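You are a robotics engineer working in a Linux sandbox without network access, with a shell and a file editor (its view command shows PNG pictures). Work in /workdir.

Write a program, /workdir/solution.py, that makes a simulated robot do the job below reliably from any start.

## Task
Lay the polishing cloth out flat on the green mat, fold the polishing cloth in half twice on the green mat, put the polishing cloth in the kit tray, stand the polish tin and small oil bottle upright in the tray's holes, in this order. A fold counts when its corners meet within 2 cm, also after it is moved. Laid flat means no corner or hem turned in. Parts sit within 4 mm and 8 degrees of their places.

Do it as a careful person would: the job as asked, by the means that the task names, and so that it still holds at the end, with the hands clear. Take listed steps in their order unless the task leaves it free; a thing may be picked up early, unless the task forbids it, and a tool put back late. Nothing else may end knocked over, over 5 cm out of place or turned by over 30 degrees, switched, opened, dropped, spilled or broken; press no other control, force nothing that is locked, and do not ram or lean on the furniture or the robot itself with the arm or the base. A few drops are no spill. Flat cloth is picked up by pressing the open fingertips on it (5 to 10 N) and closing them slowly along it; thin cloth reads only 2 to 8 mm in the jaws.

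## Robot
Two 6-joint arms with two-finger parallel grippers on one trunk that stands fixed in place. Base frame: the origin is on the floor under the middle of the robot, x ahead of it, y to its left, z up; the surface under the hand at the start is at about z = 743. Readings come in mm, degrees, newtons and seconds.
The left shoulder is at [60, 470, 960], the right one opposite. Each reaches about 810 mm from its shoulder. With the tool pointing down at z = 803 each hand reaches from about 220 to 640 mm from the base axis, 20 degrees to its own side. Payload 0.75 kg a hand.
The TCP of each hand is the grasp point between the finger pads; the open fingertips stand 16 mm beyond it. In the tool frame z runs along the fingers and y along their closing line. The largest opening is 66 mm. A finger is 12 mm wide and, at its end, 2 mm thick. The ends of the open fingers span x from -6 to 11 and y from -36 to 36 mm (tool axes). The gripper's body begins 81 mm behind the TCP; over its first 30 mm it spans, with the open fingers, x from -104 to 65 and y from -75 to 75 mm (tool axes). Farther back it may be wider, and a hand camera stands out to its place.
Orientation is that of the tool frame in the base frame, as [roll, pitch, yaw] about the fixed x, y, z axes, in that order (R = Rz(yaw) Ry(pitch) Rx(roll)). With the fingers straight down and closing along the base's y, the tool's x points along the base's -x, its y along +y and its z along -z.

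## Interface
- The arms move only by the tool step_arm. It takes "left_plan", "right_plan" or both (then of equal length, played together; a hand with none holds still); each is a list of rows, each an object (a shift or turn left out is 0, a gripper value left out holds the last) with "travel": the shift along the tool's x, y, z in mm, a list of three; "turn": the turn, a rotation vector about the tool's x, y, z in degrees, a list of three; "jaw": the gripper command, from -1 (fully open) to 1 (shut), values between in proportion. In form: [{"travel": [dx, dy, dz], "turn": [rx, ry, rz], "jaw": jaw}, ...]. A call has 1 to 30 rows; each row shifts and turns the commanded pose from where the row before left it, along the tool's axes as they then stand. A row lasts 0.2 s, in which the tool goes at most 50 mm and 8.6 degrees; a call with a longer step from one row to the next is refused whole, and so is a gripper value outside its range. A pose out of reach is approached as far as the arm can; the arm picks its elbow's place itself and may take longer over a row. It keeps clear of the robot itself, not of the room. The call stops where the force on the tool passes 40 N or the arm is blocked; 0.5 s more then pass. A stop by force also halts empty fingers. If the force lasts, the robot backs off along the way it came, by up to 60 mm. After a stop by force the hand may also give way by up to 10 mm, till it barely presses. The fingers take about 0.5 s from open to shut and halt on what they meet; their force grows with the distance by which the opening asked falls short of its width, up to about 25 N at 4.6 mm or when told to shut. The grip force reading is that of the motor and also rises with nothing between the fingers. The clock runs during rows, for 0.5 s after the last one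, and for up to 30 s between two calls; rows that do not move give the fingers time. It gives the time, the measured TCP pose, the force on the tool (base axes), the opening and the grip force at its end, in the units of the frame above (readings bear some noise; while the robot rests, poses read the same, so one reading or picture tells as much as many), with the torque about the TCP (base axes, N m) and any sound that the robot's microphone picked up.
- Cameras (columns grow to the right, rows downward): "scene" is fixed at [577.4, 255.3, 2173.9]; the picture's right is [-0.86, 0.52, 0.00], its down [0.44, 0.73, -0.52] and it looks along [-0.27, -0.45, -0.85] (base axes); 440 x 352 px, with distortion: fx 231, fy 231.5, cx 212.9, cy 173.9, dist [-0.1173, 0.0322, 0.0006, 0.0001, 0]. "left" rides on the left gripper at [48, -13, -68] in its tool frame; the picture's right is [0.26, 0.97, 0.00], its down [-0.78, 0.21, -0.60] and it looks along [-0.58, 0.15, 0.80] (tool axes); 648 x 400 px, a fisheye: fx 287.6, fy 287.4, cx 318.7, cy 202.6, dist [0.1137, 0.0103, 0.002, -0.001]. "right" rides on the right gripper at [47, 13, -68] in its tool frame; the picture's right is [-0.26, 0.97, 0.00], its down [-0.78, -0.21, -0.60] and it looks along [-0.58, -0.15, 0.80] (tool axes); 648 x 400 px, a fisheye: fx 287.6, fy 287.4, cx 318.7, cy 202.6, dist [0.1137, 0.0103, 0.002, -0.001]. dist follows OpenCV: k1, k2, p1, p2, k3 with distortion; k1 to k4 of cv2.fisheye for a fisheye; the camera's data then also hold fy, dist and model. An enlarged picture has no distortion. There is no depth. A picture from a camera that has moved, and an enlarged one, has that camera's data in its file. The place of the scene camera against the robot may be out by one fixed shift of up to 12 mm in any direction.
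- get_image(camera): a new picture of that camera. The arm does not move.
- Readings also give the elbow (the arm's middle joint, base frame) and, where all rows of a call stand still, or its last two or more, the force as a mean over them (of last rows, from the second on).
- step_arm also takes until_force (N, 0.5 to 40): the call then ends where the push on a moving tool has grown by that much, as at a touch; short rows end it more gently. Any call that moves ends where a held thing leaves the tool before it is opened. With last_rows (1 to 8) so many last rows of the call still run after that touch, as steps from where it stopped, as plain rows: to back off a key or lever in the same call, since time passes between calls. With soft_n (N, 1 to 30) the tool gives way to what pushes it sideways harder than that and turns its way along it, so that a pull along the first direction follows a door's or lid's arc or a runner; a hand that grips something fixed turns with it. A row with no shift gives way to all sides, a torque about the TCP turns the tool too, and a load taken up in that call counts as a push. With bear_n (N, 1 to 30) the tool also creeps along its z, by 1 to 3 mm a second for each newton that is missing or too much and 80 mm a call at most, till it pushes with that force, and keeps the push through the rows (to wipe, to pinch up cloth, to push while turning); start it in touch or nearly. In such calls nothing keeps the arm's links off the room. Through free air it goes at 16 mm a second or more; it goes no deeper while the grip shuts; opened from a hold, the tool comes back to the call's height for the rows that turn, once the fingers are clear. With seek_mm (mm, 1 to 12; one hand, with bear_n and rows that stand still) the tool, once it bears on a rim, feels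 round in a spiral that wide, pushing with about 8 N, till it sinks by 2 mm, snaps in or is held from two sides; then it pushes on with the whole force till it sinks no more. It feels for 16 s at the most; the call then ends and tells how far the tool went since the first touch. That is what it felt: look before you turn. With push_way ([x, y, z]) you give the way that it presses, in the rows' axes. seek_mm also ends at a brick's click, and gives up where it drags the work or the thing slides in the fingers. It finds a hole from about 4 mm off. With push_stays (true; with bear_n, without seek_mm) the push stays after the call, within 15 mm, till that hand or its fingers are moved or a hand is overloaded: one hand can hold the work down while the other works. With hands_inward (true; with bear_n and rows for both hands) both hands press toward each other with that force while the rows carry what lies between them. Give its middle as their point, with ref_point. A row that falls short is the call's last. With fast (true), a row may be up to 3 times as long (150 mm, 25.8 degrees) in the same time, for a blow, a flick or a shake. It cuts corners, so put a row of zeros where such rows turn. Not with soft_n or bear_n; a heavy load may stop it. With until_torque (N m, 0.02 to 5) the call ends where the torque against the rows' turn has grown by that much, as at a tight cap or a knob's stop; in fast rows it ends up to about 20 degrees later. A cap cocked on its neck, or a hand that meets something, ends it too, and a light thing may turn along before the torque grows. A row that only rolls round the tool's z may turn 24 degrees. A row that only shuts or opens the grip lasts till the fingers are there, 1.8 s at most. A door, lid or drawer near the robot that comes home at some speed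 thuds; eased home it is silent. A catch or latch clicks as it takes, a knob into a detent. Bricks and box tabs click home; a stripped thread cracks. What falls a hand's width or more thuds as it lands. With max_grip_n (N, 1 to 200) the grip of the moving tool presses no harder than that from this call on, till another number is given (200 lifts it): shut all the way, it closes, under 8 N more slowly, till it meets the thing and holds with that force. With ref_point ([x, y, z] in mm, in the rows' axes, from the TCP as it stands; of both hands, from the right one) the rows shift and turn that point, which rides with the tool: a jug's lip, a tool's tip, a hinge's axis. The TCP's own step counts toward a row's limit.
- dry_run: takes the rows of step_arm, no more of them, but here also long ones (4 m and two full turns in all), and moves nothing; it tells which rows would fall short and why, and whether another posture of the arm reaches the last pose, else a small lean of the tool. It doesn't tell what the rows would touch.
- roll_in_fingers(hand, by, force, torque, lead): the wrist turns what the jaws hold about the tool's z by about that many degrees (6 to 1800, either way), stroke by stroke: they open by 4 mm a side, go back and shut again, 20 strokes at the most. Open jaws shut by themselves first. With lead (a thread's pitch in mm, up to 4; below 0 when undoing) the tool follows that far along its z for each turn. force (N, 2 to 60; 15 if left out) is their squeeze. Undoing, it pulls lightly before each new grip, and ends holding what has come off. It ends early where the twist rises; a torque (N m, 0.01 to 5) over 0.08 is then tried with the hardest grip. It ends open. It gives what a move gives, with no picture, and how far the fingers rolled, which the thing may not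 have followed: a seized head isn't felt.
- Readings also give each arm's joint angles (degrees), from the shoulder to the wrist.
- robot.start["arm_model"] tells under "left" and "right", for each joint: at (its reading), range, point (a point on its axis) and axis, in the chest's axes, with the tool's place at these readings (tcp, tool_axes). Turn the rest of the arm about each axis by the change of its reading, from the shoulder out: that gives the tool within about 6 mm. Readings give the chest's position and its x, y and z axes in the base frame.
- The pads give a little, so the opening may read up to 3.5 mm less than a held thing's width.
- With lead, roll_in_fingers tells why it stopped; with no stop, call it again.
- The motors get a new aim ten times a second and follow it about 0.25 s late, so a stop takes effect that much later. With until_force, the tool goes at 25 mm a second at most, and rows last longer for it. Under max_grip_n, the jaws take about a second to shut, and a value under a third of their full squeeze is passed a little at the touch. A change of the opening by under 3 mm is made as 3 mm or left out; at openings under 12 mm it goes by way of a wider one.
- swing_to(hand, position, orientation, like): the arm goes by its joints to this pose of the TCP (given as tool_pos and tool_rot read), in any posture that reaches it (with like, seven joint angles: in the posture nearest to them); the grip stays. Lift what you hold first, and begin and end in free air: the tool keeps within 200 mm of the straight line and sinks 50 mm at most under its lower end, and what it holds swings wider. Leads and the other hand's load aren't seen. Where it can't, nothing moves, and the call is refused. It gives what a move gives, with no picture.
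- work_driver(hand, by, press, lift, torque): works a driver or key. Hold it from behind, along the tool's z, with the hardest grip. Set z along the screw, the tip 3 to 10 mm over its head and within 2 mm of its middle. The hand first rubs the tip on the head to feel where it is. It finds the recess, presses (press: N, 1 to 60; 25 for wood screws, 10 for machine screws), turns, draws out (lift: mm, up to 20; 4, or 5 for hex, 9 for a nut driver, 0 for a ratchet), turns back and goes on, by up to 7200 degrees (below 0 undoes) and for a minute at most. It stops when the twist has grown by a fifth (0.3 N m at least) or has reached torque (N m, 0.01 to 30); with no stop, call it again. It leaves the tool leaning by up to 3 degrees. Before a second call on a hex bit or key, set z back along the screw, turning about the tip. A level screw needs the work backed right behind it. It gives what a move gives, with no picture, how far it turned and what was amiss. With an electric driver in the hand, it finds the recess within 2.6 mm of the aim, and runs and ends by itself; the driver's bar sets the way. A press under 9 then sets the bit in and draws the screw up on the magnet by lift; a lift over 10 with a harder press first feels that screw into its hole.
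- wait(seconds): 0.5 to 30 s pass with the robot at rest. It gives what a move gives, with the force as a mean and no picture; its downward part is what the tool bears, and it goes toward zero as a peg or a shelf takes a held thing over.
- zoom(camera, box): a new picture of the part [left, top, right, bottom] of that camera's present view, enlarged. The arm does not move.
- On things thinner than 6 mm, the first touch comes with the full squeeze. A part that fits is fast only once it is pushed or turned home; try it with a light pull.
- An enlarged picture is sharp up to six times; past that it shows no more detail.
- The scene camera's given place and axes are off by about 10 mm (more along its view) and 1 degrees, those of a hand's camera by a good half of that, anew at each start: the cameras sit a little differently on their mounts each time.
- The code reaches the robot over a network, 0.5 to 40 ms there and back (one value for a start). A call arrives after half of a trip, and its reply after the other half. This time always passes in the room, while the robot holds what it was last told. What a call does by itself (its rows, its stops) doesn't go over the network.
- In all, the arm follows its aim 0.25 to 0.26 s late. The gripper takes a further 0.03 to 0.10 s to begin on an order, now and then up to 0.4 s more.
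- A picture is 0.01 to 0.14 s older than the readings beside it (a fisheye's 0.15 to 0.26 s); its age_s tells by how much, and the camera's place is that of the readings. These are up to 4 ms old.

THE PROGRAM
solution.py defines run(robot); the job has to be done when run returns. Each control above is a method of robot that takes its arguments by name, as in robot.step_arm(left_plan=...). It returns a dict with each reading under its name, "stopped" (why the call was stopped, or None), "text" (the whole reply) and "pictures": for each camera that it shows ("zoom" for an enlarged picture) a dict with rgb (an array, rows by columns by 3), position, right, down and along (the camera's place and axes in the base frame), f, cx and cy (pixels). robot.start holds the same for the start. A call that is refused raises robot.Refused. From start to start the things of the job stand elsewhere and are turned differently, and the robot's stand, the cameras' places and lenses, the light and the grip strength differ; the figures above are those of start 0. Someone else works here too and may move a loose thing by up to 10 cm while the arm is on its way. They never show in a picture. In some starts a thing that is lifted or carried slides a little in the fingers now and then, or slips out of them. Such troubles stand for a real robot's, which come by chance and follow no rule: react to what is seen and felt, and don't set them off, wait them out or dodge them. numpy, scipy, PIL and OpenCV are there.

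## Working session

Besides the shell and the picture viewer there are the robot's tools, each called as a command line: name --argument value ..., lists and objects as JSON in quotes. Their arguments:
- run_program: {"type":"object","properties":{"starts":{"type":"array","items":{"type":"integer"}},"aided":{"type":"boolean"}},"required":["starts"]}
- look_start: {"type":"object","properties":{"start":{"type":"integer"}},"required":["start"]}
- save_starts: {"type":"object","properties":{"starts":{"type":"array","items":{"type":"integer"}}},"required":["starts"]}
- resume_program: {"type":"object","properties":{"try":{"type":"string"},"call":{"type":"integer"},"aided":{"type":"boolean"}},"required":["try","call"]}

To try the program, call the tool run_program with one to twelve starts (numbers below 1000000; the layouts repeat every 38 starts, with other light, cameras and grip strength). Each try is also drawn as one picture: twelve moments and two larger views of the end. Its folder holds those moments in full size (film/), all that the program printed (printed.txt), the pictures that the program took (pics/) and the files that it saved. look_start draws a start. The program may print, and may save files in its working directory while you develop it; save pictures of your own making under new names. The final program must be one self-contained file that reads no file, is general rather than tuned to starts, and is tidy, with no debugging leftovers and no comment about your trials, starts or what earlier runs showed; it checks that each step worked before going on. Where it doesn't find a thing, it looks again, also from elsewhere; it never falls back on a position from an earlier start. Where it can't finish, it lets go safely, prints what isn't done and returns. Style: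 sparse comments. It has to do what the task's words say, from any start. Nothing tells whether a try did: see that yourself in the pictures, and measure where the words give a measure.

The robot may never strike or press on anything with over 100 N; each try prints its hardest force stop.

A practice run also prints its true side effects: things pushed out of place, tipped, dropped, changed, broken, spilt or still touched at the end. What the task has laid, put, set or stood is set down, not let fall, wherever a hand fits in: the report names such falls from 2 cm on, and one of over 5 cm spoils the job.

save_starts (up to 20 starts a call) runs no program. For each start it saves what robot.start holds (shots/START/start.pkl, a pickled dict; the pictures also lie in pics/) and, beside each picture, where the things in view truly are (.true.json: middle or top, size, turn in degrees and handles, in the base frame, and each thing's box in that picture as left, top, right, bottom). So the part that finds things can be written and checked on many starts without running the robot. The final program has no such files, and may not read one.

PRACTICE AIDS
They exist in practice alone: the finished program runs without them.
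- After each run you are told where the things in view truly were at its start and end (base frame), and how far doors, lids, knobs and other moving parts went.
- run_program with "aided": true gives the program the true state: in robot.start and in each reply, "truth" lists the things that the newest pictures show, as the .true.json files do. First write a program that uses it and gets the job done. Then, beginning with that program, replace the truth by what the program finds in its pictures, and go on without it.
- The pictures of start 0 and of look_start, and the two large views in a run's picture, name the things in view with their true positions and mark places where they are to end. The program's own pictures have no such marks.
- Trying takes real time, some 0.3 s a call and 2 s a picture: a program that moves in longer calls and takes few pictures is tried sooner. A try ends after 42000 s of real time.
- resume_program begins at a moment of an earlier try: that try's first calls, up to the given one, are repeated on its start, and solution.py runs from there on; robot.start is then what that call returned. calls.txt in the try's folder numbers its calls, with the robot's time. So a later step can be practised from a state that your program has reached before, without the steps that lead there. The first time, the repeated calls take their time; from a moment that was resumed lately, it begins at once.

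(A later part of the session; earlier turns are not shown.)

```bash
cd /workdir && cat src/d_rig.py
```

```text
# ---------------------------------------------------------------- moving and looking

class Rig:
    """Both arms and their cameras."""

    # the upper front edge of the robot's plate, and the upper front left corner of its trunk
    PLATE_EDGE = np.array([186.0, 0.0, 838.0])
    TRUNK_CORNER = np.array([108.0, 100.0, 1500.0])
    LEANS = np.moveaxis(np.mgrid[-90:91:6.0, -90:91:6.0], 0, -1)

    def __init__(self, robot):
        self.robot = robot
        self.arms = {hand: Arm(hand, robot.start) for hand in HANDS}
        self.lenses = {hand: Lens(robot.start["pictures"][hand]) for hand in HANDS}
        self.calibration = Calibration(self.arms)
        self.casts = {}
        self.things = {}
        self.at_rest = True

    @property
    def front(self):
        """The spot before the robot where both hands work best."""
        return (self.arms["left"].root + self.arms["right"].root) / 2 + [370, 0]

    def nearer(self, point):
        return min(HANDS, key=lambda hand: norm(self.arms[hand].root - point[:2]))

    @contextlib.contextmanager
    def touching(self, name):
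        """Lets the hands come close to this thing for a while."""
        thing = self.things.pop(name)
        try:
            yield
        finally:
            self.things[name] = thing

    def send(self, joints, gaps=None, **options):
        """Plays rows of joint commands; tells why the robot stopped short of their end, if it did."""
        paths = {hand: np.vstack([self.arms[hand].command, rows]) for hand, rows in joints.items()}
        parts = np.ceil(leg_lengths({hand: self.arms[hand].tool(path) for hand, path in paths.items()}, 48, 8.2))
        marks = np.concatenate([[0], *(row + np.arange(1, count + 1) / count for row, count in enumerate(parts))])
        plans = {}
        for hand, path in paths.items():
            tools = self.arms[hand].tool(np.transpose([np.interp(marks, np.arange(len(path)), q) for q in path.T]))
            plans[hand] = [{"travel": step[:3, 3].round(6).tolist(), "turn": vec_rot(step[:3, :3]).round(6).tolist()}
                           for step in np.linalg.inv(tools[:-1]) @ tools[1:]]
            if gaps and hand in gaps:
                openings = np.atleast_1d(gaps[hand])
                for row, gap in zip(plans[hand], np.interp(marks[1:] - 1, np.arange(len(openings)), openings)):
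                    row["jaw"] = float(1 - 2 * gap / FULL_GAP)
            self.arms[hand].command = path[-1]
        for first in range(0, len(marks) - 1, 30):
            reply = self.read(self.robot.step_arm(
                **{hand + "_plan": plan[first:first + 30] for hand, plan in plans.items()}, **options))
            if reply["stopped"] or "out of reach" in reply["text"]:
                self.anchor(joints)
                return reply["stopped"] or "out of reach"
        return ""

    def read(self, reply, at_rest=False):
        self.at_rest = at_rest
        for arm in self.arms.values():
            arm.read(reply)
        return reply

    def pause(self, seconds):
        self.read(self.robot.wait(seconds=seconds), at_rest=True)

    def anchor(self, hands):
        """Holds the hands where they are, by a command that does not build on the ones before."""
        for hand in hands:
            arm = self.arms[hand]
            arm.goal, arm.lead = arm.joints.copy(), np.zeros(6)
            arm.command = arm.aim(arm.goal, 0)
            tool = arm.tool(arm.command)
            angles = Rotation.from_matrix(tool[:3, :3]).as_euler("xyz", degrees=True)
            with contextlib.suppress(self.robot.Refused):
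                self.read(self.robot.swing_to(hand=hand, position=tool[:3, 3].tolist(),
                                              orientation=angles.tolist(), like=arm.posture))

    def follow(self, joints, gaps=None, press=0.0):
        """Follows joint paths; gaps and press may change from row to row."""
        return self.send({hand: [self.arms[hand].aim(*row) for row in zip(path, np.broadcast_to(press, len(path)))]
                          for hand, path in joints.items()}, gaps)

    def jaws(self, hands, gaps, press=0.0):
        """Takes the jaws through these gaps, with the hands standing still."""
        return self.follow({hand: [self.arms[hand].goal] * len(gaps) for hand in hands}, dict.fromkeys(hands, gaps), press)

    def room(self, hand, joints):
        """Clearance of an arm from the bench, the robot's own plate and the things about."""
        arm = self.arms[hand]
        balls = arm.balls(joints)
        plate = apply(arm.base, self.PLATE_EDGE)
        gaps = [balls[..., 2:, 2] - arm.RADII[2:], norm(np.maximum((balls - plate)[..., ::2], 0)) - arm.RADII]
        trunk = (arm.base[:2, 3], self.TRUNK_CORNER[:2], self.TRUNK_CORNER[2] + arm.base[2, 3])
        for centre, half, top in (trunk, *self.things.values()):
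            outside = np.concatenate([np.abs(balls[..., :2] - centre) - half, balls[..., 2:] - top], -1)
            gaps.append(norm(np.maximum(outside, 0)) - arm.RADII)
        return np.concatenate(gaps, -1).min(-1)

    def apart(self, joints):
        """Clearance between the arms; one that is not named stands still."""
        left, right = (arm.balls(joints.get(hand, arm.goal)) for hand, arm in self.arms.items())
        radii = Arm.RADII + Arm.BERTHS
        return (norm(left[..., :, None, :] - right[..., None, :, :]) - radii - radii[:, None]).min((-1, -2))

    def feasible(self, poses, slack=0.0):
        """Which of the hands' poses are within reach and clear of everything."""
        joints = {hand: self.arms[hand].solve(T) for hand, T in poses.items()}
        ok = self.apart(joints) > 10 - 5 * slack
        for hand, T in poses.items():
            ok = ok & (self.arms[hand].margin(T) > -slack) & (self.room(hand, joints[hand]) > 6 - 3 * slack)
        return ok

    def clear_above(self, hand, poses):
        """Which poses the hand can go straight down to, with the other one at rest."""
        away = {OTHER[hand]: self.arms[OTHER[hand]].home}
        return np.all([self.feasible({hand: shifted(poses, z * UP), **away}) for z in (-2, 65)], 0)

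    def move(self, ways, speed=150.0, gaps=None, rest=0, ease=False, close=False):
        """Moves the hands together along straight lines through their lists of poses.

        A close move is a short one that is meant to come near things."""
        ways = {hand: [self.arms[hand].target, *np.reshape(way, (-1, 4, 4))] for hand, way in ways.items()}
        times = np.r_[0, np.cumsum(leg_lengths(ways, 0.2 * speed, 6))]
        count = int(np.ceil(times[-1])) + 3 * ease
        pace = np.minimum(np.minimum(np.arange(count), np.arange(count)[::-1]) + 1, 4 if ease else 1)
        ticks = np.r_[np.cumsum(pace) / pace.sum(), np.ones(rest)] * times[-1]
        poses = {hand: along(way, np.interp(ticks, times, np.arange(len(times)))) for hand, way in ways.items()}
        if not close and not self.feasible({hand: T[min(2, count - 1):] for hand, T in poses.items()}, slack=3).all():
            raise Failure("a move was out of reach or in the way of something")
        return self.follow({hand: self.arms[hand].solve(T) for hand, T in poses.items()}, gaps)

    def settle(self, hand, pose, tolerance):
        """Comes down to a pose aslant, so that the joints' friction repeats, till the hand is there."""
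        arm = self.arms[hand]
        for _ in range(4):
            self.move({hand: [shifted(pose, at(6 * heading(arm.outward(pose[:3, 3]) + 90), 14)), pose]}, 45, close=True)
            self.trim([hand])
            if norm((arm.pose - pose)[:2, 3]) < tolerance:
                return

    def seek(self, hand):
        """Lets the robot feel for a hole with what the hand holds."""
        self.send({hand: [self.arms[hand].command] * 3}, bear_n=6, seek_mm=5)
        self.anchor([hand])

    def strains(self, hand, ideal, partner=None):
        """Costs of a grid of leans from an ideal pose, and the grid's two axes.

        With the other hand's fingertips at partner, leaning about the line to it is cheap."""
        arm, point = self.arms[hand], ideal[:3, 3]
        line = heading(arm.outward(point)) if partner is None else (partner - point)[:2]
        axes = unit([at(line, 0), at(perp(line), 0)])
        poses = frame(point, rot_vec(self.LEANS.reshape(-1, 2) @ axes) @ ideal[:3, :3])
        joints = arm.solve(poses)
        if partner is None:
            spare = self.apart({hand: joints}) - 20
        else:
            spare = norm(line) / 2 - 7 - ((arm.balls(joints) - point) @ axes[0] + arm.RADII)[:, :len(arm.BALLS)].max(1)
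        short = np.maximum([4 - arm.margin(poses, roll=False), 6 - self.room(hand, joints) / 2, -spare / 2], 0).sum(0)
        costs = norm(self.LEANS / [70, 70 if partner is None else 40]) ** 2
        return costs + 0.3 * short.reshape(costs.shape) ** 2, axes

    def leaning(self, hand, ideals, partners):
        """Poses near the ideal ones that lean smoothly, and no more than reach and room need."""
        costs, axes = zip(*(self.strains(hand, T, partner) for T, partner in zip(ideals, partners)))
        size = len(self.LEANS)
        totals = [(norm(self.LEANS) / 16) ** 2 + costs[0]]
        steps = -(norm(self.LEANS[size // 2 - 2:size // 2 + 3, size // 2 - 2:size // 2 + 3]) / 16) ** 2
        for cost in costs[1:]:
            totals.append(ndimage.grey_erosion(totals[-1], structure=steps, mode="nearest") + cost)
        leans = []
        for total in totals[::-1]:
            step = (norm(self.LEANS - leans[-1]) / 16) ** 2 if leans else 0
            leans.append(self.LEANS.reshape(-1, 2)[np.argmin(total + step)])
        leans = ndimage.gaussian_filter1d(leans[::-1], 0.7, axis=0, mode="nearest")
        poses = frame(ideals[:, :3, 3], rot_vec(np.einsum("ni,nij->nj", leans, axes)) @ ideals[:, :3, :3])
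        return self.arms[hand].within_limits(poses)

    def steer(self, ways):
        """Close-set poses along lists of ideal poses, leant to stay within reach."""
        ways = {hand: [self.arms[hand].target, *np.reshape(way, (-1, 4, 4))] for hand, way in ways.items()}
        counts = np.ceil(leg_lengths(ways, 22, 8))
        marks = np.concatenate([leg + np.arange(1, count + 1) / count for leg, count in enumerate(counts)])
        ideals = {hand: along(way, marks) for hand, way in ways.items()}
        return {hand: self.leaning(hand, T, ideals[OTHER[hand]][:, :3, 3] if len(ways) == 2 else [None] * len(T))
                for hand, T in ideals.items()}

    def route(self, stages):
        """Joint paths through these stages, or None if they come too near something."""
        here = {hand: arm.goal for hand, arm in self.arms.items()}
        legs = []
        for stage in stages:
            count = 1
            for hand, end in stage.items():
                tools = self.arms[hand].chain(np.linspace(here[hand], end, 21))
                steps = np.linalg.inv(tools[:-1]) @ tools[1:]
                count = max(count, norm(steps[:, :3, 3]).max() / 1.9, norm(vec_rot(steps[:, :3, :3])).max() / 0.31)
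            ticks = np.cumsum(np.r_[0, np.ones(int(count + 0.4)), 0.5, 0.15])[:, None]
            legs.append({hand: q + (stage.get(hand, q) - q) * ticks / ticks[-1] for hand, q in here.items()})
            here.update(stage)
        moving = {hand for stage in stages for hand in stage}
        joints = {hand: np.vstack([legs[0][hand][:1], *(leg[hand][1:] for leg in legs)]) for hand in moving}
        checks = [(self.apart(joints), 25)]
        for hand, path in joints.items():
            checks += [(self.room(hand, path), 25), (self.arms[hand].place(path)[:, 2, 3], 100)]
        if any(gaps.min() < min(wanted, gaps[0] - 5, max(gaps[-1] - 5, 0)) for gaps, wanted in checks):
            return None
        return {hand: path[1:] for hand, path in joints.items()}

    def swing(self, poses, gaps=None, spare=1):
        """Moves the hands through free air by their joints, by a detour if need be."""
        ends = {hand: self.arms[hand].solve(pose) for hand, pose in poses.items()}
        homes = {hand: self.arms[hand].solve(self.arms[hand].home) for hand in poses}
        singly = [{hand: end} for hand, end in ends.items()]
        plans = [[ends], singly, singly[::-1]]
        for share in (0.15, 0.3, 0.6, 1.0):
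            plans.append([{hand: share * homes[hand] + (1 - share) * (self.arms[hand].goal + end) / 2
                           for hand, end in ends.items()}, ends])
        for order in itertools.permutations(poses):
            backs = [{hand: np.r_[self.arms[hand].goal[0], homes[hand][1:5], self.arms[hand].goal[5]]} for hand in order]
            fronts = {hand: np.r_[end[0], homes[hand][1:5], end[5]] for hand, end in ends.items()}
            plans.append([*backs, fronts, *singly])
        for detours in np.random.default_rng(0).normal([0, -15, 10, 0, 0, 0], [12, 10, 20, 10, 10, 30], (80, 2, 6)):
            plans.append([{hand: np.clip(end + detour, self.arms[hand].low, self.arms[hand].high)
                           for (hand, end), detour in zip(ends.items(), detours)}, ends])
        for stages in plans:
            joints = self.route(stages)
            if joints:
                if not self.follow(joints, gaps):
                    return self.trim(joints, 0.5)
                if spare:
                    return self.swing(poses, gaps, spare - 1)
                raise Failure("an arm was stopped on its way")
        raise Failure("no clear way for the arms")

    def withdraw(self, hands=HANDS):
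        """Raises the hands and takes them to their places of rest."""
        low = {hand: self.arms[hand] for hand in hands if self.arms[hand].target[2, 3] < 60}
        if low:
            self.move(self.steer({hand: shifted(arm.target, UP * (70 - arm.target[2, 3])) for hand, arm in low.items()}), close=True)
        away = {hand: self.arms[hand].home for hand in hands if not np.allclose(self.arms[hand].target, self.arms[hand].home, atol=1)}
        if away:
            self.swing(away)

    def trim(self, hands, share=1.0):
        """After a move in free air, makes up for what the hands fell short by."""
        for hand in hands:
            arm = self.arms[hand]
            arm.bias = np.clip(arm.bias + share * (arm.goal - arm.joints), -1.5, 1.5)

    def look(self, hand, learn=True):
        """A picture from a hand; where the mat is in it, the calibration learns from it."""
        arm = self.arms[hand]
        if not self.at_rest:
            self.pause(0.5)
        picture = self.robot.get_image(camera=hand)["pictures"][hand]
        view = View(picture, arm.pose @ arm.eye, self.casts.get(hand))
        known = len(self.calibration.shots[hand])
        found = learn and fit_grid(view, *((15, 5) if known < 4 else (4, 1)))
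        if not found:
            return view
        pose, covariance = found
        self.casts[hand] = view.cast
        shifts = fit_cells(view, pose, 300 if known < 1 else 60)
        strays = norm(shifts + pose[:2, 3] - view.pose[:2, 3])
        if len(shifts) == 1 and known < 4 or len(shifts) and known >= 3 and strays.min() < 7:
            view.pose = shifted(pose, at(shifts[np.argmin(strays)], 0))
            self.calibration.add(hand, view.pose, covariance)
            self.calibration.fit()
        return view

    def zoom(self, hand, view, points):
        """An enlarged picture of the part of a view, just taken, that holds these points."""
        pixels = view.project(points)
        low, high = np.maximum(pixels.min(0), 0), np.minimum(pixels.max(0), view.lens.size)
        if (high - low).min() < 10:
            return view
        picture = self.robot.zoom(camera=hand, box=[int(x) for x in (*low, *high)])["pictures"]["zoom"]
        return View(picture, view.pose, view.cast)

    def viewpoint(self, hand, point, distance, yaw, slant, row=85):
        """Hand pose that shows the point in this picture row, looking along yaw at this slant."""
        arm, lens = self.arms[hand], self.lenses[hand]
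        ray = arm.eye[:3, :3] @ lens.rays([lens.centre[0], row])
        right = unit(arm.eye[:3, 0] - ray * (ray @ arm.eye[:3, 0]))
        sight = hand_pose(point, yaw, slant)[..., :3, :3]
        R = sight @ np.array([np.cross(right, ray), right, ray])
        return frame(point - distance * sight[..., 2] - R @ arm.eye[:3, 3], R)

    def hidden(self, hand, poses, points, joints):
        """For each pose, the share of the points that its camera misses, with the other arm at joints."""
        arm, other, lens = self.arms[hand], self.arms[OTHER[hand]], self.lenses[hand]
        points = np.vstack([points, 0.4 * (points + np.roll(points, 1, 0)) + 0.2 * points.mean(0)])
        eyes = (poses @ arm.eye)[:, None, :3, 3]
        sights = unit(points - eyes)
        rays = sights @ poses[:, :3, :3]
        outside = (np.abs(lens.pixels(rays @ arm.eye[:3, :3]) - lens.size / 2) > lens.size / 2 - 6).any(-1)
        jaws = arm.eye[:3, 3] + rays * ((np.sign(rays[..., 1:2]) * 32 - arm.eye[1, 3]) / rays[..., 1:2])
        fingers = (jaws[..., 2] < 3) & (np.abs(jaws[..., 0]) < 12 - 0.25 * jaws[..., 2])
        plate = apply(arm.base, self.PLATE_EDGE) - eyes
        ledge = sights[..., 0] * plate[..., 2] / sights[..., 2] < plate[..., 0]
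        limbs = (norm(np.cross(other.balls(joints) - eyes[:, :, None], sights[:, :, None])) < other.RADII).any(-1)
        return (outside | fingers | ledge | limbs).mean(1)

    def lookout(self, hand, points, slant=0.0, turn=0.0, partner=None):
        """A near pose from which the hand sees the points at about this slant and turn, with the other hand at partner."""
        arm, other = self.arms[hand], self.arms[OTHER[hand]]
        centre = (points.min(0) + points.max(0)) / 2
        turns, slants, distances = (a.ravel() for a in np.mgrid[-45:46:15, 16:65:6, 220:561:40])
        poses = np.vstack([self.viewpoint(hand, centre, distances[:, None], arm.outward(centre) + turns, slants, row)
                           for row in (90, 115, 140)])
        cost = np.tile(np.abs(slants - slant) + 0.3 * np.abs(turns - turn) + distances / 10, 3)
        partner = other.target if partner is None else partner
        joints = {hand: arm.solve(poses), other.hand: other.solve(partner)}
        ok = (arm.margin(poses) > 1) & (self.room(hand, joints[hand]) > 25) & (self.apart(joints) > 35)
        if not ok.any():
            return None
        return poses[ok][np.argmin(cost[ok] + 250 * self.hidden(hand, poses[ok], points, joints[other.hand]))]

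    def inspect(self, hand, points, slant=0.0, turn=0.0):
        """Takes a hand to where it sees the points; returns an enlarged view of them, or None."""
        pose = self.lookout(hand, points, slant, turn)
        if pose is None:
            return None
        self.swing({hand: pose}, {hand: FULL_GAP})
        return self.zoom(hand, self.look(hand), np.vstack([ring_of(p, 20, z) for p in points for z in (0, 60)]))

    def calibrate(self):
        """Looks at the mat from a spread of postures."""
        # x and y of the point looked at, distance, turn from the arm's direction, slant
        stations = [(0, 60, 450, 0, 22), (-40, 120, 380, 50, 15), (40, 130, 380, -45, 20),
                    (-120, 170, 260, 85, 15), (60, 180, 260, 0, 35), (-130, 170, 240, -70, 15),
                    (-140, 170, 230, 0, -12), (-60, 100, 420, 20, 10), (0, 150, 330, -20, 30),
                    (-100, 150, 300, 40, 25), (-80, 140, 300, -50, 5)]
        for x, y, distance, turn, slant in stations:
            poses = {}
            for hand, arm in self.arms.items():
                point = np.array([x, SIDE[hand] * y, 0.0])
                options = self.viewpoint(hand, point, distance, arm.outward(point) + SIDE[hand] * turn,
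                                         slant + np.arange(0, 30, 5))
                options = options[(arm.margin(options) > 0) & (self.room(hand, arm.solve(options)) > 15)]
                if len(options) and len(self.calibration.shots[hand]) < 7:
                    poses[hand] = options[0]
            if len(poses) == 2 and not self.feasible(poses):
                hand = min(HANDS, key=lambda h: -len(self.calibration.shots[h]))
                poses[hand] = self.arms[hand].home
            if poses and self.feasible(poses):
                self.swing(poses, dict.fromkeys(poses, FULL_GAP))
                for hand in poses:
                    self.look(hand)
        if min(len(shots) for shots in self.calibration.shots.values()) < 4:
            raise Failure("the green mat was not found")
```

```bash
cd /workdir && cat dev/hook.py && cat dev/e55.py && cat dev/t157.py dev/t159.py
```

```text
# ======== development hooks (never part of the final program)
import pickle, time, os, sys, traceback
np.set_printoptions(precision=1,suppress=True,linewidth=200)
class Spy:
    def __init__(s,robot):
        s.r=robot; s.start=robot.start; s.Refused=robot.Refused; s.last=dict(robot.start); s.n=0; s.f=open('log.txt','w'); s.t0=time.time(); s.rig=None; s.mat=None
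        os.makedirs('v',exist_ok=True); s.note_truth(robot.start)
    def note_truth(s,r):
        for t in r.get('truth',[]):
            if t['name']=='green mat': s.mat=np.array(t['top'])
            if t['name']=='kit tray' and 'top' in t and s.mat is None: s.mat=np.array(t['top'])+[79,385,-2]
    def __getattr__(s,name):
        def f(**k):
            try: r=getattr(s.r,name)(**k)
            except s.Refused as e: s.log('STOP refused',name,e); raise
            s.n+=1; s.last.update(r); s.note_truth(r)
            if name in('get_image','zoom'): s.pic=list(r['pictures'].values())[0]
            if r.get('stopped'): s.log('STOP',name,r['stopped'][:60])
            if 'out of reach' in r.get('text',''): s.log('STOP short',r['text'].split('out of reach')[1][30:130])
            return r
        return f
    def log(s,*a): print('[%d t%.0f r%.0f]'%(s.n,s.last.get('clock',0),time.time()-s.t0),*a,file=s.f,flush=True)
    def truth(s,name='polishing cloth',key='own_corners'):
        for t in s.last.get('truth',[]):
            if t['name']==name and key in t:
                v=np.array(t[key]); return v-s.mat if v.ndim and v.shape[-1]==3 and key!='size' else v
SPY=None
def log(*a): SPY.log(*a)
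def _dump(kind,hand,view):
    p={k:v for k,v in SPY.pic.items() if k!='rgb'}
    cv2.imwrite('v/%04d_%s.png'%(SPY.n,hand),view.rgb[...,::-1])
    pickle.dump(dict(p=p,pose=view.pose,cast=view.cast,hand=hand,kind=kind,truth=SPY.last.get('truth'),mat=SPY.mat,arms={h:(a.pose,a.gap,a.eye) for h,a in SPY.rig.arms.items()},stack=[f.name for f in traceback.extract_stack()[-7:-2]]),open('v/%04d_%s.pkl'%(SPY.n,hand),'wb'))
_look,_zoom=Rig.look,Rig.zoom
def look_(self,hand,*a,**k):
    arm=self.arms[hand]; before=arm.pose@arm.eye; n=len(self.calibration.shots[hand]); tip=np.linalg.inv(arm.eye)
    v=_look(self,hand,*a,**k); _dump('look',hand,v)
    d=((v.pose-before)@tip)[:3,3]
    if VERB or norm(d)>3 and n>6: log('look',hand,'learnt' if len(self.calibration.shots[hand])>n else 'NOT learnt',d)
    return v
def zoom_(self,hand,*a,**k):
    v=_zoom(self,hand,*a,**k); _dump('zoom',hand,v); return v
Rig.look,Rig.zoom=look_,zoom_
VERB=False
def checkpoint(rig,tag,**extra):
    d={k:v for k,v in rig.__dict__.items() if k!='robot'}
    pickle.dump((d,SPY.n,SPY.mat,SPY.start,extra),open('ck_%d.pkl'%SPY.n,'wb')); log('CHECKPOINT',tag)
def begin(robot,ck=None):
    global SPY
    SPY=Spy(robot)
    if ck is None: rig=Rig(SPY); extra={}
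    else:
        d,SPY.n,SPY.mat,SPY.start,extra=_Un(open('/workdir/runs/'+ck,'rb')).load()
        rig=Rig.__new__(Rig); rig.__dict__.update(d); rig.robot=SPY
        for a in rig.arms.values():
            if not hasattr(a,'posture'): a.posture=list(robot.start.get(a.hand+'_joint angles',SPY.start[a.hand+'_joint angles']))
            if not hasattr(a,'low'): a.low=np.maximum(a.limits[:,0]+4,[-120,-30,32,-100,14,-168]); a.high=np.minimum(a.limits[:,1]-2,[120,70,165,100,124,168])
            if not hasattr(a,'bias'): a.bias=np.zeros(6); a.command=a.command-a.SAG*a.burden(a.goal); a.lead=np.sign(a.lead)
    SPY.rig=rig; SPY.extra=extra
    return rig
class _Un(pickle.Unpickler):
    def find_class(s,m,n): return globals()[n] if n in globals() and isinstance(globals()[n],type) and not m.startswith(('numpy','scipy')) else super().find_class(m,n)
import types as _t
_m=_t.ModuleType('devmod'); sys.modules['devmod']=_m
for _k,_v in list(globals().items()):
    if isinstance(_v,type) and _v.__module__==Rig.__module__ and _v is not Rig: _v.__module__='devmod'; setattr(_m,_k,_v)
Rig.__module__='devmod'; _m.Rig=Rig
def snap(tag='',c=(0,0,60),half=(270,270,80)):
    """scene zoom for my own eyes"""
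    p=SPY.start['pictures']['scene']; T=SPY.rig.arms['left'].base@camera_frame(p)
    u=Lens(p).pixels(apply(np.linalg.inv(T),np.array(c)+np.array(list(itertools.product((-1,1),repeat=3)))*half))
    m=u.mean(0); u=m+(u-m)*.72
    r=SPY.zoom(camera='scene',box=[int(x) for x in (*np.maximum(u.min(0),0),*np.minimum(u.max(0),[440,352]))])
    os.makedirs('s',exist_ok=True); cv2.imwrite('s/%04d_%s.png'%(SPY.n,tag),r['pictures']['zoom']['rgb'][...,::-1])
    t=SPY.truth()
    log('snap',tag,None if t is None else t.astype(int).tolist(),SPY.truth(key='lies_open'),'gaps',[a.gap for a in SPY.rig.arms.values()])
def true_things(rig):
    for t in SPY.start.get('truth',[]):
        if 'foot_top_z' in t and t['name'] in('polish tin','small oil bottle'): rig.things[t['name']]=((np.array(t['centre'])-SPY.mat)[:2],np.array(t['size'][:2])/2,t['foot_top_z'][1]-743)
    rig.things['tray']=(np.array([-40,-385.]),np.array([143,104.]),27)
def guarded(f):
    def run(robot):
        try: f(robot)
        except Exception as e:
            open('log.txt','a').write('[0 t0 r0] '+traceback.format_exc()); sys.stdout.write('EXC '+repr(e)[:200]+'\n')
    return run
def traced(cls,name,fmt=None):
    f=getattr(cls,name)
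    def g(self,*a,**k):
        r=f(self,*a,**k); log('fold' if name[:4]=='fold' else name,fmt(self,r,*a) if fmt else r); return r
    setattr(cls,name,g)
def gaps_(): return [a.gap for a in SPY.rig.arms.values()]
def yt(T): return T[:3,3].astype(int).tolist(),int(bearing(-T[:2,0])),int(np.degrees(np.arccos(-T[2,2])))
traced(ClothWork,'pinch',lambda s,r,P,*a:(r,gaps_(),[(h[0],*yt(T)) for h,T in P.items()],'W'+''.join(str(len(w)) for w in a[1].values())))
traced(ClothWork,'lay_out',lambda s,r,*a:(r,int(a[-1]),int(s.bar[4]),gaps_()))
traced(ClothWork,'trail')
traced(Rig,'jaws',lambda s,r,H,*a:[(h[0],(s.arms[h].pose-s.arms[h].target)[:3,3],s.arms[h].force.round(),s.arms[h].gap,SPY.last[h+'_grip_force']) for h in H])
def ps(P): return 'u%.2f'%P.unevenness,P.sides.round(),'b',P.blunt.round(),'r%.0f s%.0f a%.2f k%.0f'%(P.ragged,P.stray,P.area/CLOTH**2,P.skew),(P.hemmed*100).round()
_send=Rig.send
def send_(self,joints,*a,**k):
    r=_send(self,joints,*a,**k)
    with open('send.pkl','ab') as f:
        for h in joints:
            m=self.arms[h]; pickle.dump(dict(n=SPY.n,h=h,cmd=m.command,q=m.joints,goal=m.goal,lead=m.lead,F=m.force,gap=m.gap,T=m.target,P=m.pose,stop=r,rows=np.array(joints[h]),by=[x.name for x in traceback.extract_stack()[-7:-1]]),f)
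    return r
Rig.send=send_
_pi=Patch.__init__
def pi_(s,*a,**k): _pi(s,*a,**k); t=SPY.truth(); s.sheets[0].view.rgb.shape[:2]!=(400,648) and log('patch',*ps(s),None if t is None else t.astype(int).tolist(),SPY.truth(key='lies_open'))
Patch.__init__=pi_
_rel=ClothWork.release
def rel_(s,hands,*a,**k):
    if SNAP:
        for h in hands: s.rig.look(h,False)
    return _rel(s,hands,*a,**k)
ClothWork.release=rel_; SNAP=True
_feas=Rig.feasible
def feas_(s,poses,slack=0.0):
    ok=_feas(s,poses,slack)
    if slack and not np.all(ok):
        J={h:s.arms[h].solve(T) for h,T in poses.items()}; i=np.argmin(ok)
        log('INFEASIBLE rows',np.flatnonzero(~ok),'of',len(ok),'apart %.0f'%s.apart(J).min(),[(h,T[i,:3,3],J[h][i],'m%.0f r%.0f'%(s.arms[h].margin(T).min(),s.room(h,J[h]).min())) for h,T in poses.items()])
    return ok
Rig.feasible=feas_
_cl=climb; QS=[0]
def climb(*a): r=_cl(*a); QS.append(round(float(r[1]),2)); return r
def tf(part):
    t=SPY.truth(part.name,'centre'); return None if t is None else (t-[0,0,part.height/2],SPY.truth(part.name,'tilt'))
traced(Part,'find',lambda s,r,*a:(s.name,r,QS[-1],tf(s)))
_ft=fit_tray
def fit_tray(*a): r=_ft(*a); log('tray',r[0][:2,3],'%.1f q%.2f'%(bearing(r[0][:2,0]),r[1])); return r
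traced(Rig,'settle',lambda s,r,h,T,*a:(s.arms[h].pose-T)[:3,3])
traced(Rig,'seek',lambda s,r,h:(s.arms[h].pose[:3,3],SPY.last['text'][:300]))
for _n in('grasp','carry','set_down','insert'): traced(KitWork,_n,lambda s,r,h,*a:(h,r,s.arms[h].gap,s.arms[h].pose[:3,3],s.arms[h].force))
traced(KitWork,'seated')
traced(ClothWork,'find_edge',lambda s,r,h,g,*w:(h,r-g)); traced(ClothWork,'pack',lambda s,r,*a:r)
traced(ClothWork,'unpack'); traced(ClothWork,'stroke')
import glob
def run_no(): return max(int(os.path.basename(d)[:3]) for d in glob.glob('/workdir/runs/[0-9]*') if os.path.exists(d+'/film.png'))+1
def peek(rig,hand,point,yaw,slant,dist=200,half=45):
    arm=rig.arms[hand]; point=at(point,3)
    for dy in (0,10,-10,20,-20,30,-30):
        for row in (90,60,120):
            T=rig.viewpoint(hand,point,dist,yaw+dy,slant,row)
            if rig.feasible({hand:T}) and T[2,3]>28:
                rig.swing({hand:T},{hand:FULL_GAP}); return rig.zoom(hand,rig.look(hand),np.vstack([ring_of(point,half,z) for z in(0,15)]))
    log('nopeek',yaw,slant)
_pause=Rig.pause
def pause_(s,t):
    _pause(s,t)
    if t==1.0 and 'truth' in SPY.start:
        SPY.get_image(camera='scene'); C=SPY.truth(); l,r=(a.pose[:3,3] for a in s.arms.values()); b=unit((l-r)[:2])
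        if C is not None: C=C-(l+r)/2; log('hang',np.c_[C[:,:2]@-perp(b),C[:,:2]@b,C[:,2]].round().astype(int).tolist(),'dz %.0f'%(l-r)[2],gaps_())
Rig.pause=pause_
def rebuild(robot,s):
    global SPY
    SPY=Spy(robot); SPY.start=pickle.load(open('/workdir/shots/%d/start.pkl'%s,'rb')); rig=SPY.rig=Rig(SPY); SPY.get_image(camera='scene'); rig.pause(.5); rig.anchor(HANDS)
    c=rig.calibration; c.state[:2]=(-SPY.mat[:2]-c.STAND[:2])/300; c.assign(c.state); rig.calibrate(); K=KitWork(rig); K.locate(TIN,BOTTLE); K.locate_tray(); return rig
_bo=ClothMap.border
def bo_(s,p,i,r):
    v=_bo(s,p,i,r)
    if r==40: log('shorts',None if v is None else round(3.5-v,1))
    return v
ClothMap.border=bo_
def resume(robot,pat='1[0-9][0-9]'):
    import re
    best=[]
    for f in glob.glob('/workdir/runs/%s_*/log.txt'%pat):
        for l in open(f):
            m=re.match(r'\[(\d+) t(\d+) r\d+\] CHECKPOINT',l)
            if m and abs(int(m[2])-robot.start['clock'])<3 and os.path.exists(f[:-7]+'ck_%s.pkl'%m[1]):
                ck='%s/ck_%s.pkl'%(f.split('/')[-2],m[1]); d=_Un(open('/workdir/runs/'+ck,'rb')).load()[0]
                best.append((sum(np.abs(np.array(a.posture)-robot.start[h+'_joint angles']).sum() for h,a in d['arms'].items()) if 'left_joint angles' in robot.start else abs(int(m[2])-robot.start['clock']),ck))
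    rig=begin(robot,min(best)[1]); log('RESUMED',min(best)); SPY.ck=min(best)[1]; SPY.get_image(camera='scene'); log('patch',SPY.truth().astype(int).tolist()); return rig
def mis(strip=False):
    C=SPY.truth(); C=C[:,:2] if strip else C; d=np.sort(norm(C[:,None]-C),1); return d[:,1].max() if strip else d.max()
def note(tag): SPY.get_image(camera='scene'); log('at_'+tag,SPY.truth().tolist())
def pack_rec(W,P,tray,roll=0):
    f=W.folds[1]; _p,_r=W.pinch,W.release
    def p(poses,edges,ways,bite):
        poses={h:frame(T[:3,3]+[0,0,bite.gap/2*np.sin(np.radians(roll))],rot_vec(at(-roll*perp(ways[h][0]),0))@T[:3,:3]) for h,T in poses.items()}
        _p(poses,edges,ways,bite); rec(W,W.L,'lift',f.turn); print(gaps_()); h='right'; W.rig.zoom(h,W.rig.look(h,False),ring_of(W.arms[h].pose[:3,3],45,15))
    def r(*a): _r(*a); rec(W,W.L,'tray',90)
    W.pinch,W.release=p,r
    try: W.pack(P,tray)
    finally: del W.pinch,W.release
PLAN={159:((3,36,7),10),160:((9,46,7),10)}
@guarded
def run(robot):
    global SNAP,ALL_LAYERS
    SNAP=False; V=PLAN[run_no()]; print(V)
    rig=resume(robot); W=ClothWork(rig); W.L=SPY.extra['L']; P=SPY.extra['P']; f=W.folds[1]; tray=SPY.extra['tray']
    rec(W,W.L,'end',f.turn); ALL_LAYERS=Bite(*V[0])
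    pack_rec(W,P,tray,*V[1:]); W.in_tray(tray)
import sys,glob,re
for run in sys.argv[1:]:
  for f in sorted(glob.glob('../runs/%s*/log.txt'%run)):
    o=[]; n=0
    for l in open(f):
        m=re.match(r'\[(\d+) t(\d+) r(\d+)\] (\w+) ?(.*)',l)
        if not m: continue
        k,t=m[4],m[5]
        if k=='SPREAD': n=0; o.append('\n  ')
        if k=='pinch': n+=1
        if k=='patch': u=t.split()[0]
        if k=='CHECKPOINT' and t=='flat': o.append('flat@%s n%d %s'%(m[1],n,u))
        if k=='REC':
            p=t.split('|'); v=[[int(x) for x in re.findall(r'-?\d+',q)][:4] for q in p]
            if t.startswith('strip'): o.append('S%d'%max(sum((r[i]-r[i+1])**2 for r in v)**.5 for i in(0,2)))
            else: o.append('%s[%s]%s'%(t[0].upper(),'|'.join(' '.join(map(str,r)) for r in v[:2]+[v[2][2:]]),t.split()[-1]))
        if k=='disorder': o.append('(%s)@%s'%(' '.join(t.split()[:2]),m[1]))
        if k=='variant': o.append('g'+t[:2])
        if k=='PRINT' and 'did not meet' not in t and 'came apart' not in t: o.append('<%s@%s>'%(t.replace('Trying again: ','')[:26],m[1]))
        if k=='seated': o.append('seated' if t=='True' else '-')
        if k in('END','Traceback'): o.append('%s@%s t%s r%s'%(k,m[1],m[2],m[3]))
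    print(f.split('/')[2].replace('start',''),*o[1:])
from off import *
import re
for run in sys.argv[1:]:
  for f in sorted(glob.glob('../runs/%s*/log.txt'%run)):
    name=f.split('/')[2]; S=sends(name); a=None; side=None
    for l in open(f):
        m=re.match(r'\[(\d+) t\d+ r\d+\] (\w+) ?(.*)',l)
        if not m: continue
        if m[2]=='CHECKPOINT' and m[3]=='strip' or m[2]=='RESUMED': a=int(m[1])
        if m[2]=='REC' and m[3].startswith(('packet','end')) and a:
            Q=[d for d in S if a<d['n']<=int(m[1]) and {'scoop','deepen','scoop2','carry'}&set(d['by'])]
            far=max(Q[:2],key=lambda d:d['T'][0,3])['h']; o=[]
            for h in(far,OTHER[far]):
                q=[d for d in Q if d['h']==h]
                o.append('F%2.0f '%q[0]['F'][2]+' '.join('%.1f%s'%(d['gap'],'*'*bool(d['stop']))+('(%+.0f)'%(d['P']-d['T'])[2,3] if d['by'][-2]=='jaws' and i>3 else '') for i,d in enumerate(q) if d['gap']<20))
            print(name[-3:],m[3][7:23],m[3].split()[-1],'|',' | '.join(o)); a=None
```

```bash
cd /workdir/dev && python3 t159.py 158 154 148 | cut -c1-170
```

```text
100 -10   1   7   3  M19 | F21 3.1 3.1 3.1 5.1(-2) 5.1 5.1 4.7 5.1 | F21 2.7 2.7 2.7 5.1(+1) 5.1 5.1 4.7 4.7
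101  -6   1   3   3  M16 | F23 3.7 3.7 3.7 5.3(-4) 5.3 5.1 5.2* 5.2 5.2 | F21 4.1 4.1 4.1 5.3(-1) 5.3 5.3 5.2* 5.0 5.0
101  -4  -1   3   2  M16 | F24 4.0 4.0 4.0 5.2(-3) 5.2 5.1 5.1 5.1 | F18 3.9 3.7 3.7 4.7(-1) 4.6 4.6 4.3 4.4
102  -8   2   4   2  M13 | F21 3.9 3.9 3.9 5.1(-1) 5.1 5.1 5.1 5.1 | F18 3.9 3.9 3.9 5.1(-1) 5.1 5.1 4.7 4.7
103 -12   6   8  -3  M23 | F23 1.4 1.4 1.4 4.9(-1) 4.8 4.7 4.7 3.2 | F21 3.8 3.8 3.8 3.4(-0) 3.8 5.0 4.8 4.9
104  -9   2   8   0  M20 | F23 3.2 3.2 3.2 5.2(+1) 5.0 4.8 4.8 5.0 | F20 3.2 3.2 3.2 5.0(+0) 5.0 5.0 4.8 4.8
106 -24  12  11   2  M41 | F22 2.1 2.0 2.0 7.5*(+3) 7.5 4.5* 4.5 4.4 4.5 | F20 3.1 1.8 1.8 4.8*(-0) 4.8 4.8* 4.8 4.8 4.8
107 -42 -46  48  40  M97 | F25 5.0 1.7 1.7 3.6(-0) 3.6 3.6 3.6 3.6 | F18 5.0 1.7 1.7 4.6(+0) 4.0 4.0 4.0 4.3
108 -12   8   9  -5  M26 | F23 3.9 2.2 2.2 5.0(-0) 5.0 4.8 4.8* 4.8 5.0 | F20 2.8 2.8 2.8 5.0(+0) 5.0 5.0 4.5* 4.5 4.5
109 -10   2   7   0  M18 | F23 3.8 3.8 3.8 5.1(-1) 4.5* 4.5 4.8 4.5* 4.8 | F20 4.2 4.2 4.2 4.8(+0) 4.8* 4.8 4.5 4.5* 4.5
109  -7   3   6  -2  M15 | F20 3.5 3.5 3.5 5.1(-0) 5.1 4.8 4.8 4.8 | F22 2.9 2.6 2.6 4.5(-2) 4.5 4.5 4.5 4.5
t41 -5   0   7  -2 | M14 | F22 4.0 3.6 3.6 4.7(-0) 4.7 4.7 4.7 4.7 | F19 3.6 3.6 3.6 3.2(+1) 3.6 5.0 4.7 5.0
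t20 -5   0   6  -1 | M12 | F14 13.3* 3.9 3.9 5.1(-1) 5.1 5.1 4.7 5.1 | F18 15.2* 2.7 2.7 4.3(+6) 4.3 4.3 4.3 4.3
t21 -7  -1   6   2 | M15 | F18 2.6 2.6 2.5 5.3*(+0) 5.3 5.3 5.3 4.6 | F13 3.0 3.0 2.9 4.9*(+0) 4.9 4.9 4.6 4.6
t28 47 -43  39  51 | M126 | F17 16.0* 0.0 0.0 3.6(-3) 4.0 3.6 3.6 3.6 | F14 14.4* 1.6 1.6 4.4(+0) 4.4 4.0 4.0 4.4
t41 12   7  11  -6 | M26 | F18 18.7* 2.5 2.5 4.7(-3) 4.7 4.7 4.7* 4.7 4.7 | F14 17.6* 3.6 3.6 7.2(+9) 4.7 4.7 4.7* 4.3 4.3
t45 -8   0   4   4 | M13 | F16 4.8* 3.0 3.0 4.8(-2) 4.8 4.8 4.8* 4.8 4.8 | F15 5.5* 3.0 3.0 4.8(-1) 4.8 4.8 4.4* 4.4 4.4
t52 13   8  10  -5 | M28 | F19 12.9* 2.1 2.1 4.5(-3) 4.5 4.5 4.5 4.5 | F16 15.7* 4.5 4.5 4.9(-2) 4.9 4.9 4.9 4.9
t64 -7   0   3   4 | M12 | F18 8.6* 3.1 3.1 5.2(-3) 5.2 5.0 4.8 4.8 | F16 10.5* 4.2 4.2 4.6(-0) 4.6 4.6 4.4 4.6
rt7 -8   0   7   1 | M17 | F18 3.0 3.0 3.0 4.6(-3) 4.6 4.6 4.6 4.9* 4.9 | F18 2.7 2.7 2.7 4.9(+0) 4.9 4.9 4.9 4.9* 4.6
t70 -9  -1   4   5 | M17 | F18 2.9 2.7 2.7 4.8(-1) 4.5* 4.5 4.5 4.7 | F15 3.2 3.2 3.2 5.6(-0) 4.9* 4.9 4.5 4.5
```

```bash
cd /workdir/dev && python3 t157.py 158 | cut -c1-260; cat t154.py; sed -n '/^class Patch/,$p' ../src/e_clothsight.py
```

```text
158_100 flat@152 n1 u0.66 S10 (0.58 V10)@177 P[-10 1 7 3|3 2 -6 1|2 13]M19 (0.87 V15)@213 g46 T[-5 3 8 -6|2 2 -7 2|4 17]M21 (1.37 V23)@252 
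   flat@519 n4 u1.09 S11 (1.52 V20)@544 
   <Stopped: enough. Not done:@549> END@550 t831 r1862
158_101 <the cloth slipped, or an a@156> flat@261 n4 u0.69 S8 (0.82 V14)@290 P[-6 1 3 3|0 -1 0 0|8 15]M16 (0.91 V15)@327 g46 T[-3 3 6 -7|-1 -1 -1 3|10 17]M16 (1.16 V20)@358 
   <no clear way for the arms@465> flat@536 n2 u0.78 S5 (0.90 V15)@561 P[-4 -1 3 2|-5 1 -1 5|6 12]M16 (0.81 V14)@595 g36 T[-2 3 6 -6|-3 -4 -5 12|10 12]M21 (1.39 V24)@626 
   <Stopped: enough. Not done:@659> END@660 t1041 r2471
158_102 flat@115 n1 u0.49 S4 (0.57 V10)@140 P[-8 2 4 2|0 -1 -2 4|1 8]M13 (0.62 V11)@174 g36 T[-2 4 6 -8|-2 -2 -5 10|4 9]M21 (1.99 V25)@205 
   flat@348 n2 u1.03 S14 (1.64 V28)@377 
   <Stopped: enough. Not done:@534> END@535 t877 r1933
158_103 <the cloth slipped, or an a@64> flat@151 n2 u0.46 S3 (0.66 V6)@176 P[-12 6 8 -3|9 -4 -3 -2|3 7]M23 (1.42 V24)@207 
   <the cloth slipped, or an a@255> <no clear way for the arms@457> flat@469 n5 u0.98 S9 (1.04 V18)@494 
   <Stopped: enough. Not done:@522> END@523 t834 r2161
158_104 flat@246 n3 u0.82 S7 (0.83 V11)@275 P[-9 2 8 0|2 0 -8 5|5 8]M20 (1.50 V26)@310 
   <Stopped: enough. Not done:@543> END@544 t860 r1893
158_105 <the cloth slipped, or an a@67> flat@221 n4 u0.86 S9 (1.12 V19)@246 
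   flat@333 n1 u0.96 S9 (1.21 V21)@362 
   <Stopped: enough. Not done:@521> END@522 t818 r1836
158_106 flat@195 n2 u0.50 S7 (0.54 V9)@220 P[-24 12 11 2|13 -7 -8 3|3 2]M41 (2.51 V43)@259 
   flat@489 n4 u1.07 S25 (2.02 V29)@518 
   <Stopped: enough. Not done:@523> END@524 t837 r1774
158_107 <the cloth slipped, or an a@165> flat@229 n3 u0.82 S12 (1.06 V17)@254 
   flat@505 n6 u0.73 S7 (0.76 V13)@534 P[-42 -46 48 40|16 7 -19 -3|5 1]M97 (2.23 V38)@565 
   <Stopped: enough. Not done:@570> END@571 t921 r2061
158_108 flat@156 n2 u0.61 S11 (1.13 V11)@181 
   flat@315 n3 u0.79 S4 (0.69 V5)@340 P[-12 8 9 -5|5 -4 -8 7|1 9]M26 (1.62 V28)@378 
   <Stopped: enough. Not done:@530> END@531 t848 r1974
158_109 flat@153 n1 u0.55 S2 (0.64 V9)@178 P[-10 2 7 0|0 -2 -3 5|6 5]M18 (0.89 V15)@218 g46 T[-3 4 7 -8|-1 -1 -4 6|9 7]M18 (1.18 V20)@250 
   flat@472 n3 u0.67 S6 (0.95 V16)@501 P[-7 3 6 -2|2 0 -3 1|7 5]M15 (0.94 V16)@536 g36 T[-9 2 6 2|4 0 -4 0|7 7]M17 (1.38 V24)@575 
   <Stopped: enough. Not done:@597> END@598 t911 r2097
from t153 import *
import full
_n=full.norm; last=[None]
def n_(v):
    if np.shape(v)==(4,4,3): last[0]=v[:,3]
    return _n(v)
full.norm=n_
R=sys.argv[2:]; o=[]
if 'p' in sys.argv[1]:
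  for name,P,C,side,x in items(R,'packet'):
    try: o.append((round(norm(C[:,None]-C).max()),round(P.mismatch(heading(0),side,14))))
    except Failure: pass
  print('packet',*['%d:%d'%v for v in sorted(o)]); o=[]
if 's' in sys.argv[1]:
  for name,P,C,side,x in items(R,'strip'):
    try: o.append((round(np.sort(norm(C[:,None]-C),1)[:,1].max()),round(max(P.mismatch(heading(0),s,3) for s in(1,-1)))))
    except Failure: pass
  print('strip',*['%d:%d'%v for v in sorted(o)])
if 't' in sys.argv[1]:
  for name,P,C,side,x in items(R,'packed'):
    run,n=name.split(':'); f=[f for f in files(run.replace('_','_start'),'zoom') if int(f.split('/')[-1][:4])<=int(n)][-1]; v=load(f); C=truth(v)
    if len(P.sheets)<2: P.sheets.append(ClothMap(v,P.sheets[0].origin+360))
    try: m=P.mismatch(heading(90),side,14,2)
    except Failure: m=-1
    T=last[0]; C=C[np.argsort(C[:,2])]
    print('%-11s M%2.0f V%2.0f'%(name,_n(C[:,None]-C).max(),m),fm(P.sides),'|',fm(T[:3,1]),'|',fm(T[:3,0]),'|',fm(T[:3,2]),'||',fm((C-C[0])[1:,1]),'|',fm((C-C[0])[1:,0]),'|',fm((C-C[0])[1:,2]))
class Patch:
    """The cloth as a four-sided patch, from maps that share their origin."""

    def __init__(self, sheets):
        whole = copy.copy(sheets[0])
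        whole.cloth = np.any([sheet.cloth for sheet in sheets], 0)
        whole.cloth &= ~np.any([shrink(sheet.bare, 1) for sheet in sheets], 0)
        whole.hem = np.max([sheet.hem for sheet in sheets], 0)
        ring, inward = whole.outline()
        box = cv2.boxPoints(cv2.minAreaRect(ring.astype(np.float32)))
        self.corners = box[np.argsort(bearing(box - box.mean(0)))].astype(float)
        for _ in range(2):
            nearest = np.argmin(self.depths(ring), 1)
            if np.bincount(nearest, minlength=4).min() > 20:
                lines = np.array([cv2.fitLine(ring[nearest == side].astype(np.float32), cv2.DIST_L1, 0, 0.01, 0.01)[:, 0]
                                  for side in range(4)], float)
                lines = np.c_[perp(lines[:, :2]), -(perp(lines[:, :2]) * lines[:, 2:]).sum(1)]
                meets = np.cross(np.roll(lines, 1, 0), lines)
                if np.abs(meets[:, 2]).min() > 0.7:
                    self.corners = meets[:, :2] / meets[:, 2:]
        self.sheets = sheets
        self.ring = ring
        self.centre = self.corners.mean(0)
        self.middles = (np.roll(self.corners, -1, 0) + self.corners) / 2
        self.middles += np.diag(self.depths(ring[cKDTree(ring).query(self.middles)[1]]))[:, None] * self.inward
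        self.sides = norm(np.roll(self.corners, -1, 0) - self.corners)
        self.skew = np.subtract(*norm(self.corners[:2] - self.corners[2:]))
        self.area = whole.cloth.sum()
        tips = np.array([self.depths(ring[near])[:, [k, k - 1]] for k, near in enumerate(cKDTree(ring).query(self.corners, 56)[1])])
        self.blunt = (tips.sum(2).min(1) - tips.min(1).sum(1)) / np.sqrt(2)
        self.ragged = np.abs(self.depths(ring).min(1)).max()
        hem = whole.sample(whole.hem, ring + np.arange(0, 6)[:, None, None] * inward).max(0) > 0.4
        self.hemmed = np.bincount(nearest, hem, 4) / (np.bincount(nearest, minlength=4) + 1e-9)
        marks = np.any([shrink(sheet.cloth, 4) & (sheet.hem > 0.7) for sheet in sheets], 0)
        strays = np.sort(self.depths(np.argwhere(whole.cloth & marks) + whole.origin).min(1))
        self.stray = strays[-15] if len(strays) > 15 else 0.0

    @property
    def inward(self):
        return perp(unit(np.roll(self.corners, -1, 0) - self.corners))

    def hem_ends(self, way):
        """For each hand, its corner of the side that faces this way, and the ways inward and along the side."""
        side = np.argmin(self.inward @ way)
        corners = dict(zip(HANDS, sorted(self.corners[[side, side - 3]], key=lambda corner: -corner[1])))
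        return corners, {hand: np.array([self.inward[side], unit(corners[OTHER[hand]] - corners[hand])]) for hand in HANDS}

    def depths(self, points):
        """How far inside each of the sides the points lie."""
        return ((points[:, None] - self.corners) * self.inward).sum(-1)

    @property
    def unevenness(self):
        """Below 1 if the cloth lies open with no corner or hem turned in."""
        return max((CLOTH - self.sides.min()) / 14, self.blunt.max() / 6.5, self.ragged / 14,
                   (1 - self.hemmed.min()) / 0.4, self.stray / 13)

    def open_corner(self, way, side):
        """The corner on one side of a fold that opens this way, and the ways out: from the crease, and aside."""
        onward = self.inward[np.argmax(self.inward @ way)]
        ways = np.array([onward, -side * perp(onward)])
        return self.corners[np.argmax(self.corners @ ways.sum(0))], ways

    def mismatch(self, way, side, bend):
        """How far apart the layers' corners lie at an open corner, as the last two maps show it.

        The hidden bottom layer is as long as the top layer and the crease's bend leave it."""
        corner, ways = self.open_corner(way, side)
        tips = np.array([sheet.tips(corner, ways) for sheet in self.sheets[-2:]])
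        eyes = np.array([sheet.view.pose[:3, 3] for sheet in self.sheets[-2:]])[:, None]
        slopes = (eyes[..., :2] - tips) / eyes[..., 2:]
        heights = np.clip(((tips[0] - tips[1]) * (slopes[1] - slopes[0])).sum(1) / norm(slopes[1] - slopes[0]) ** 2, 0, 40)[:, None]
        tips = np.c_[(tips + heights * slopes).mean(0), heights + ClothMap.LEVEL]
        lengths = self.depths(np.array([corner, tips[0, :2]]))[:, np.argmax(self.inward @ way)]
        tips = np.vstack([tips, at(corner + [CLOTH - bend - lengths.sum(), -3] @ ways, ClothMap.LEVEL)])
        return norm(tips[:, None] - tips).max()

    def disorder(self, way, sides, bend):
        """Below 1 if the folded cloth has its shape and its corners meet."""
        excess = self.sides - np.where(self.sides > 0.75 * CLOTH, CLOTH + 1, CLOTH / 2 + 3)
        return max(np.ptp([0, *excess]) / 10, self.blunt.max() / 10, *(self.mismatch(way, side, bend) / 17 for side in sides))
```

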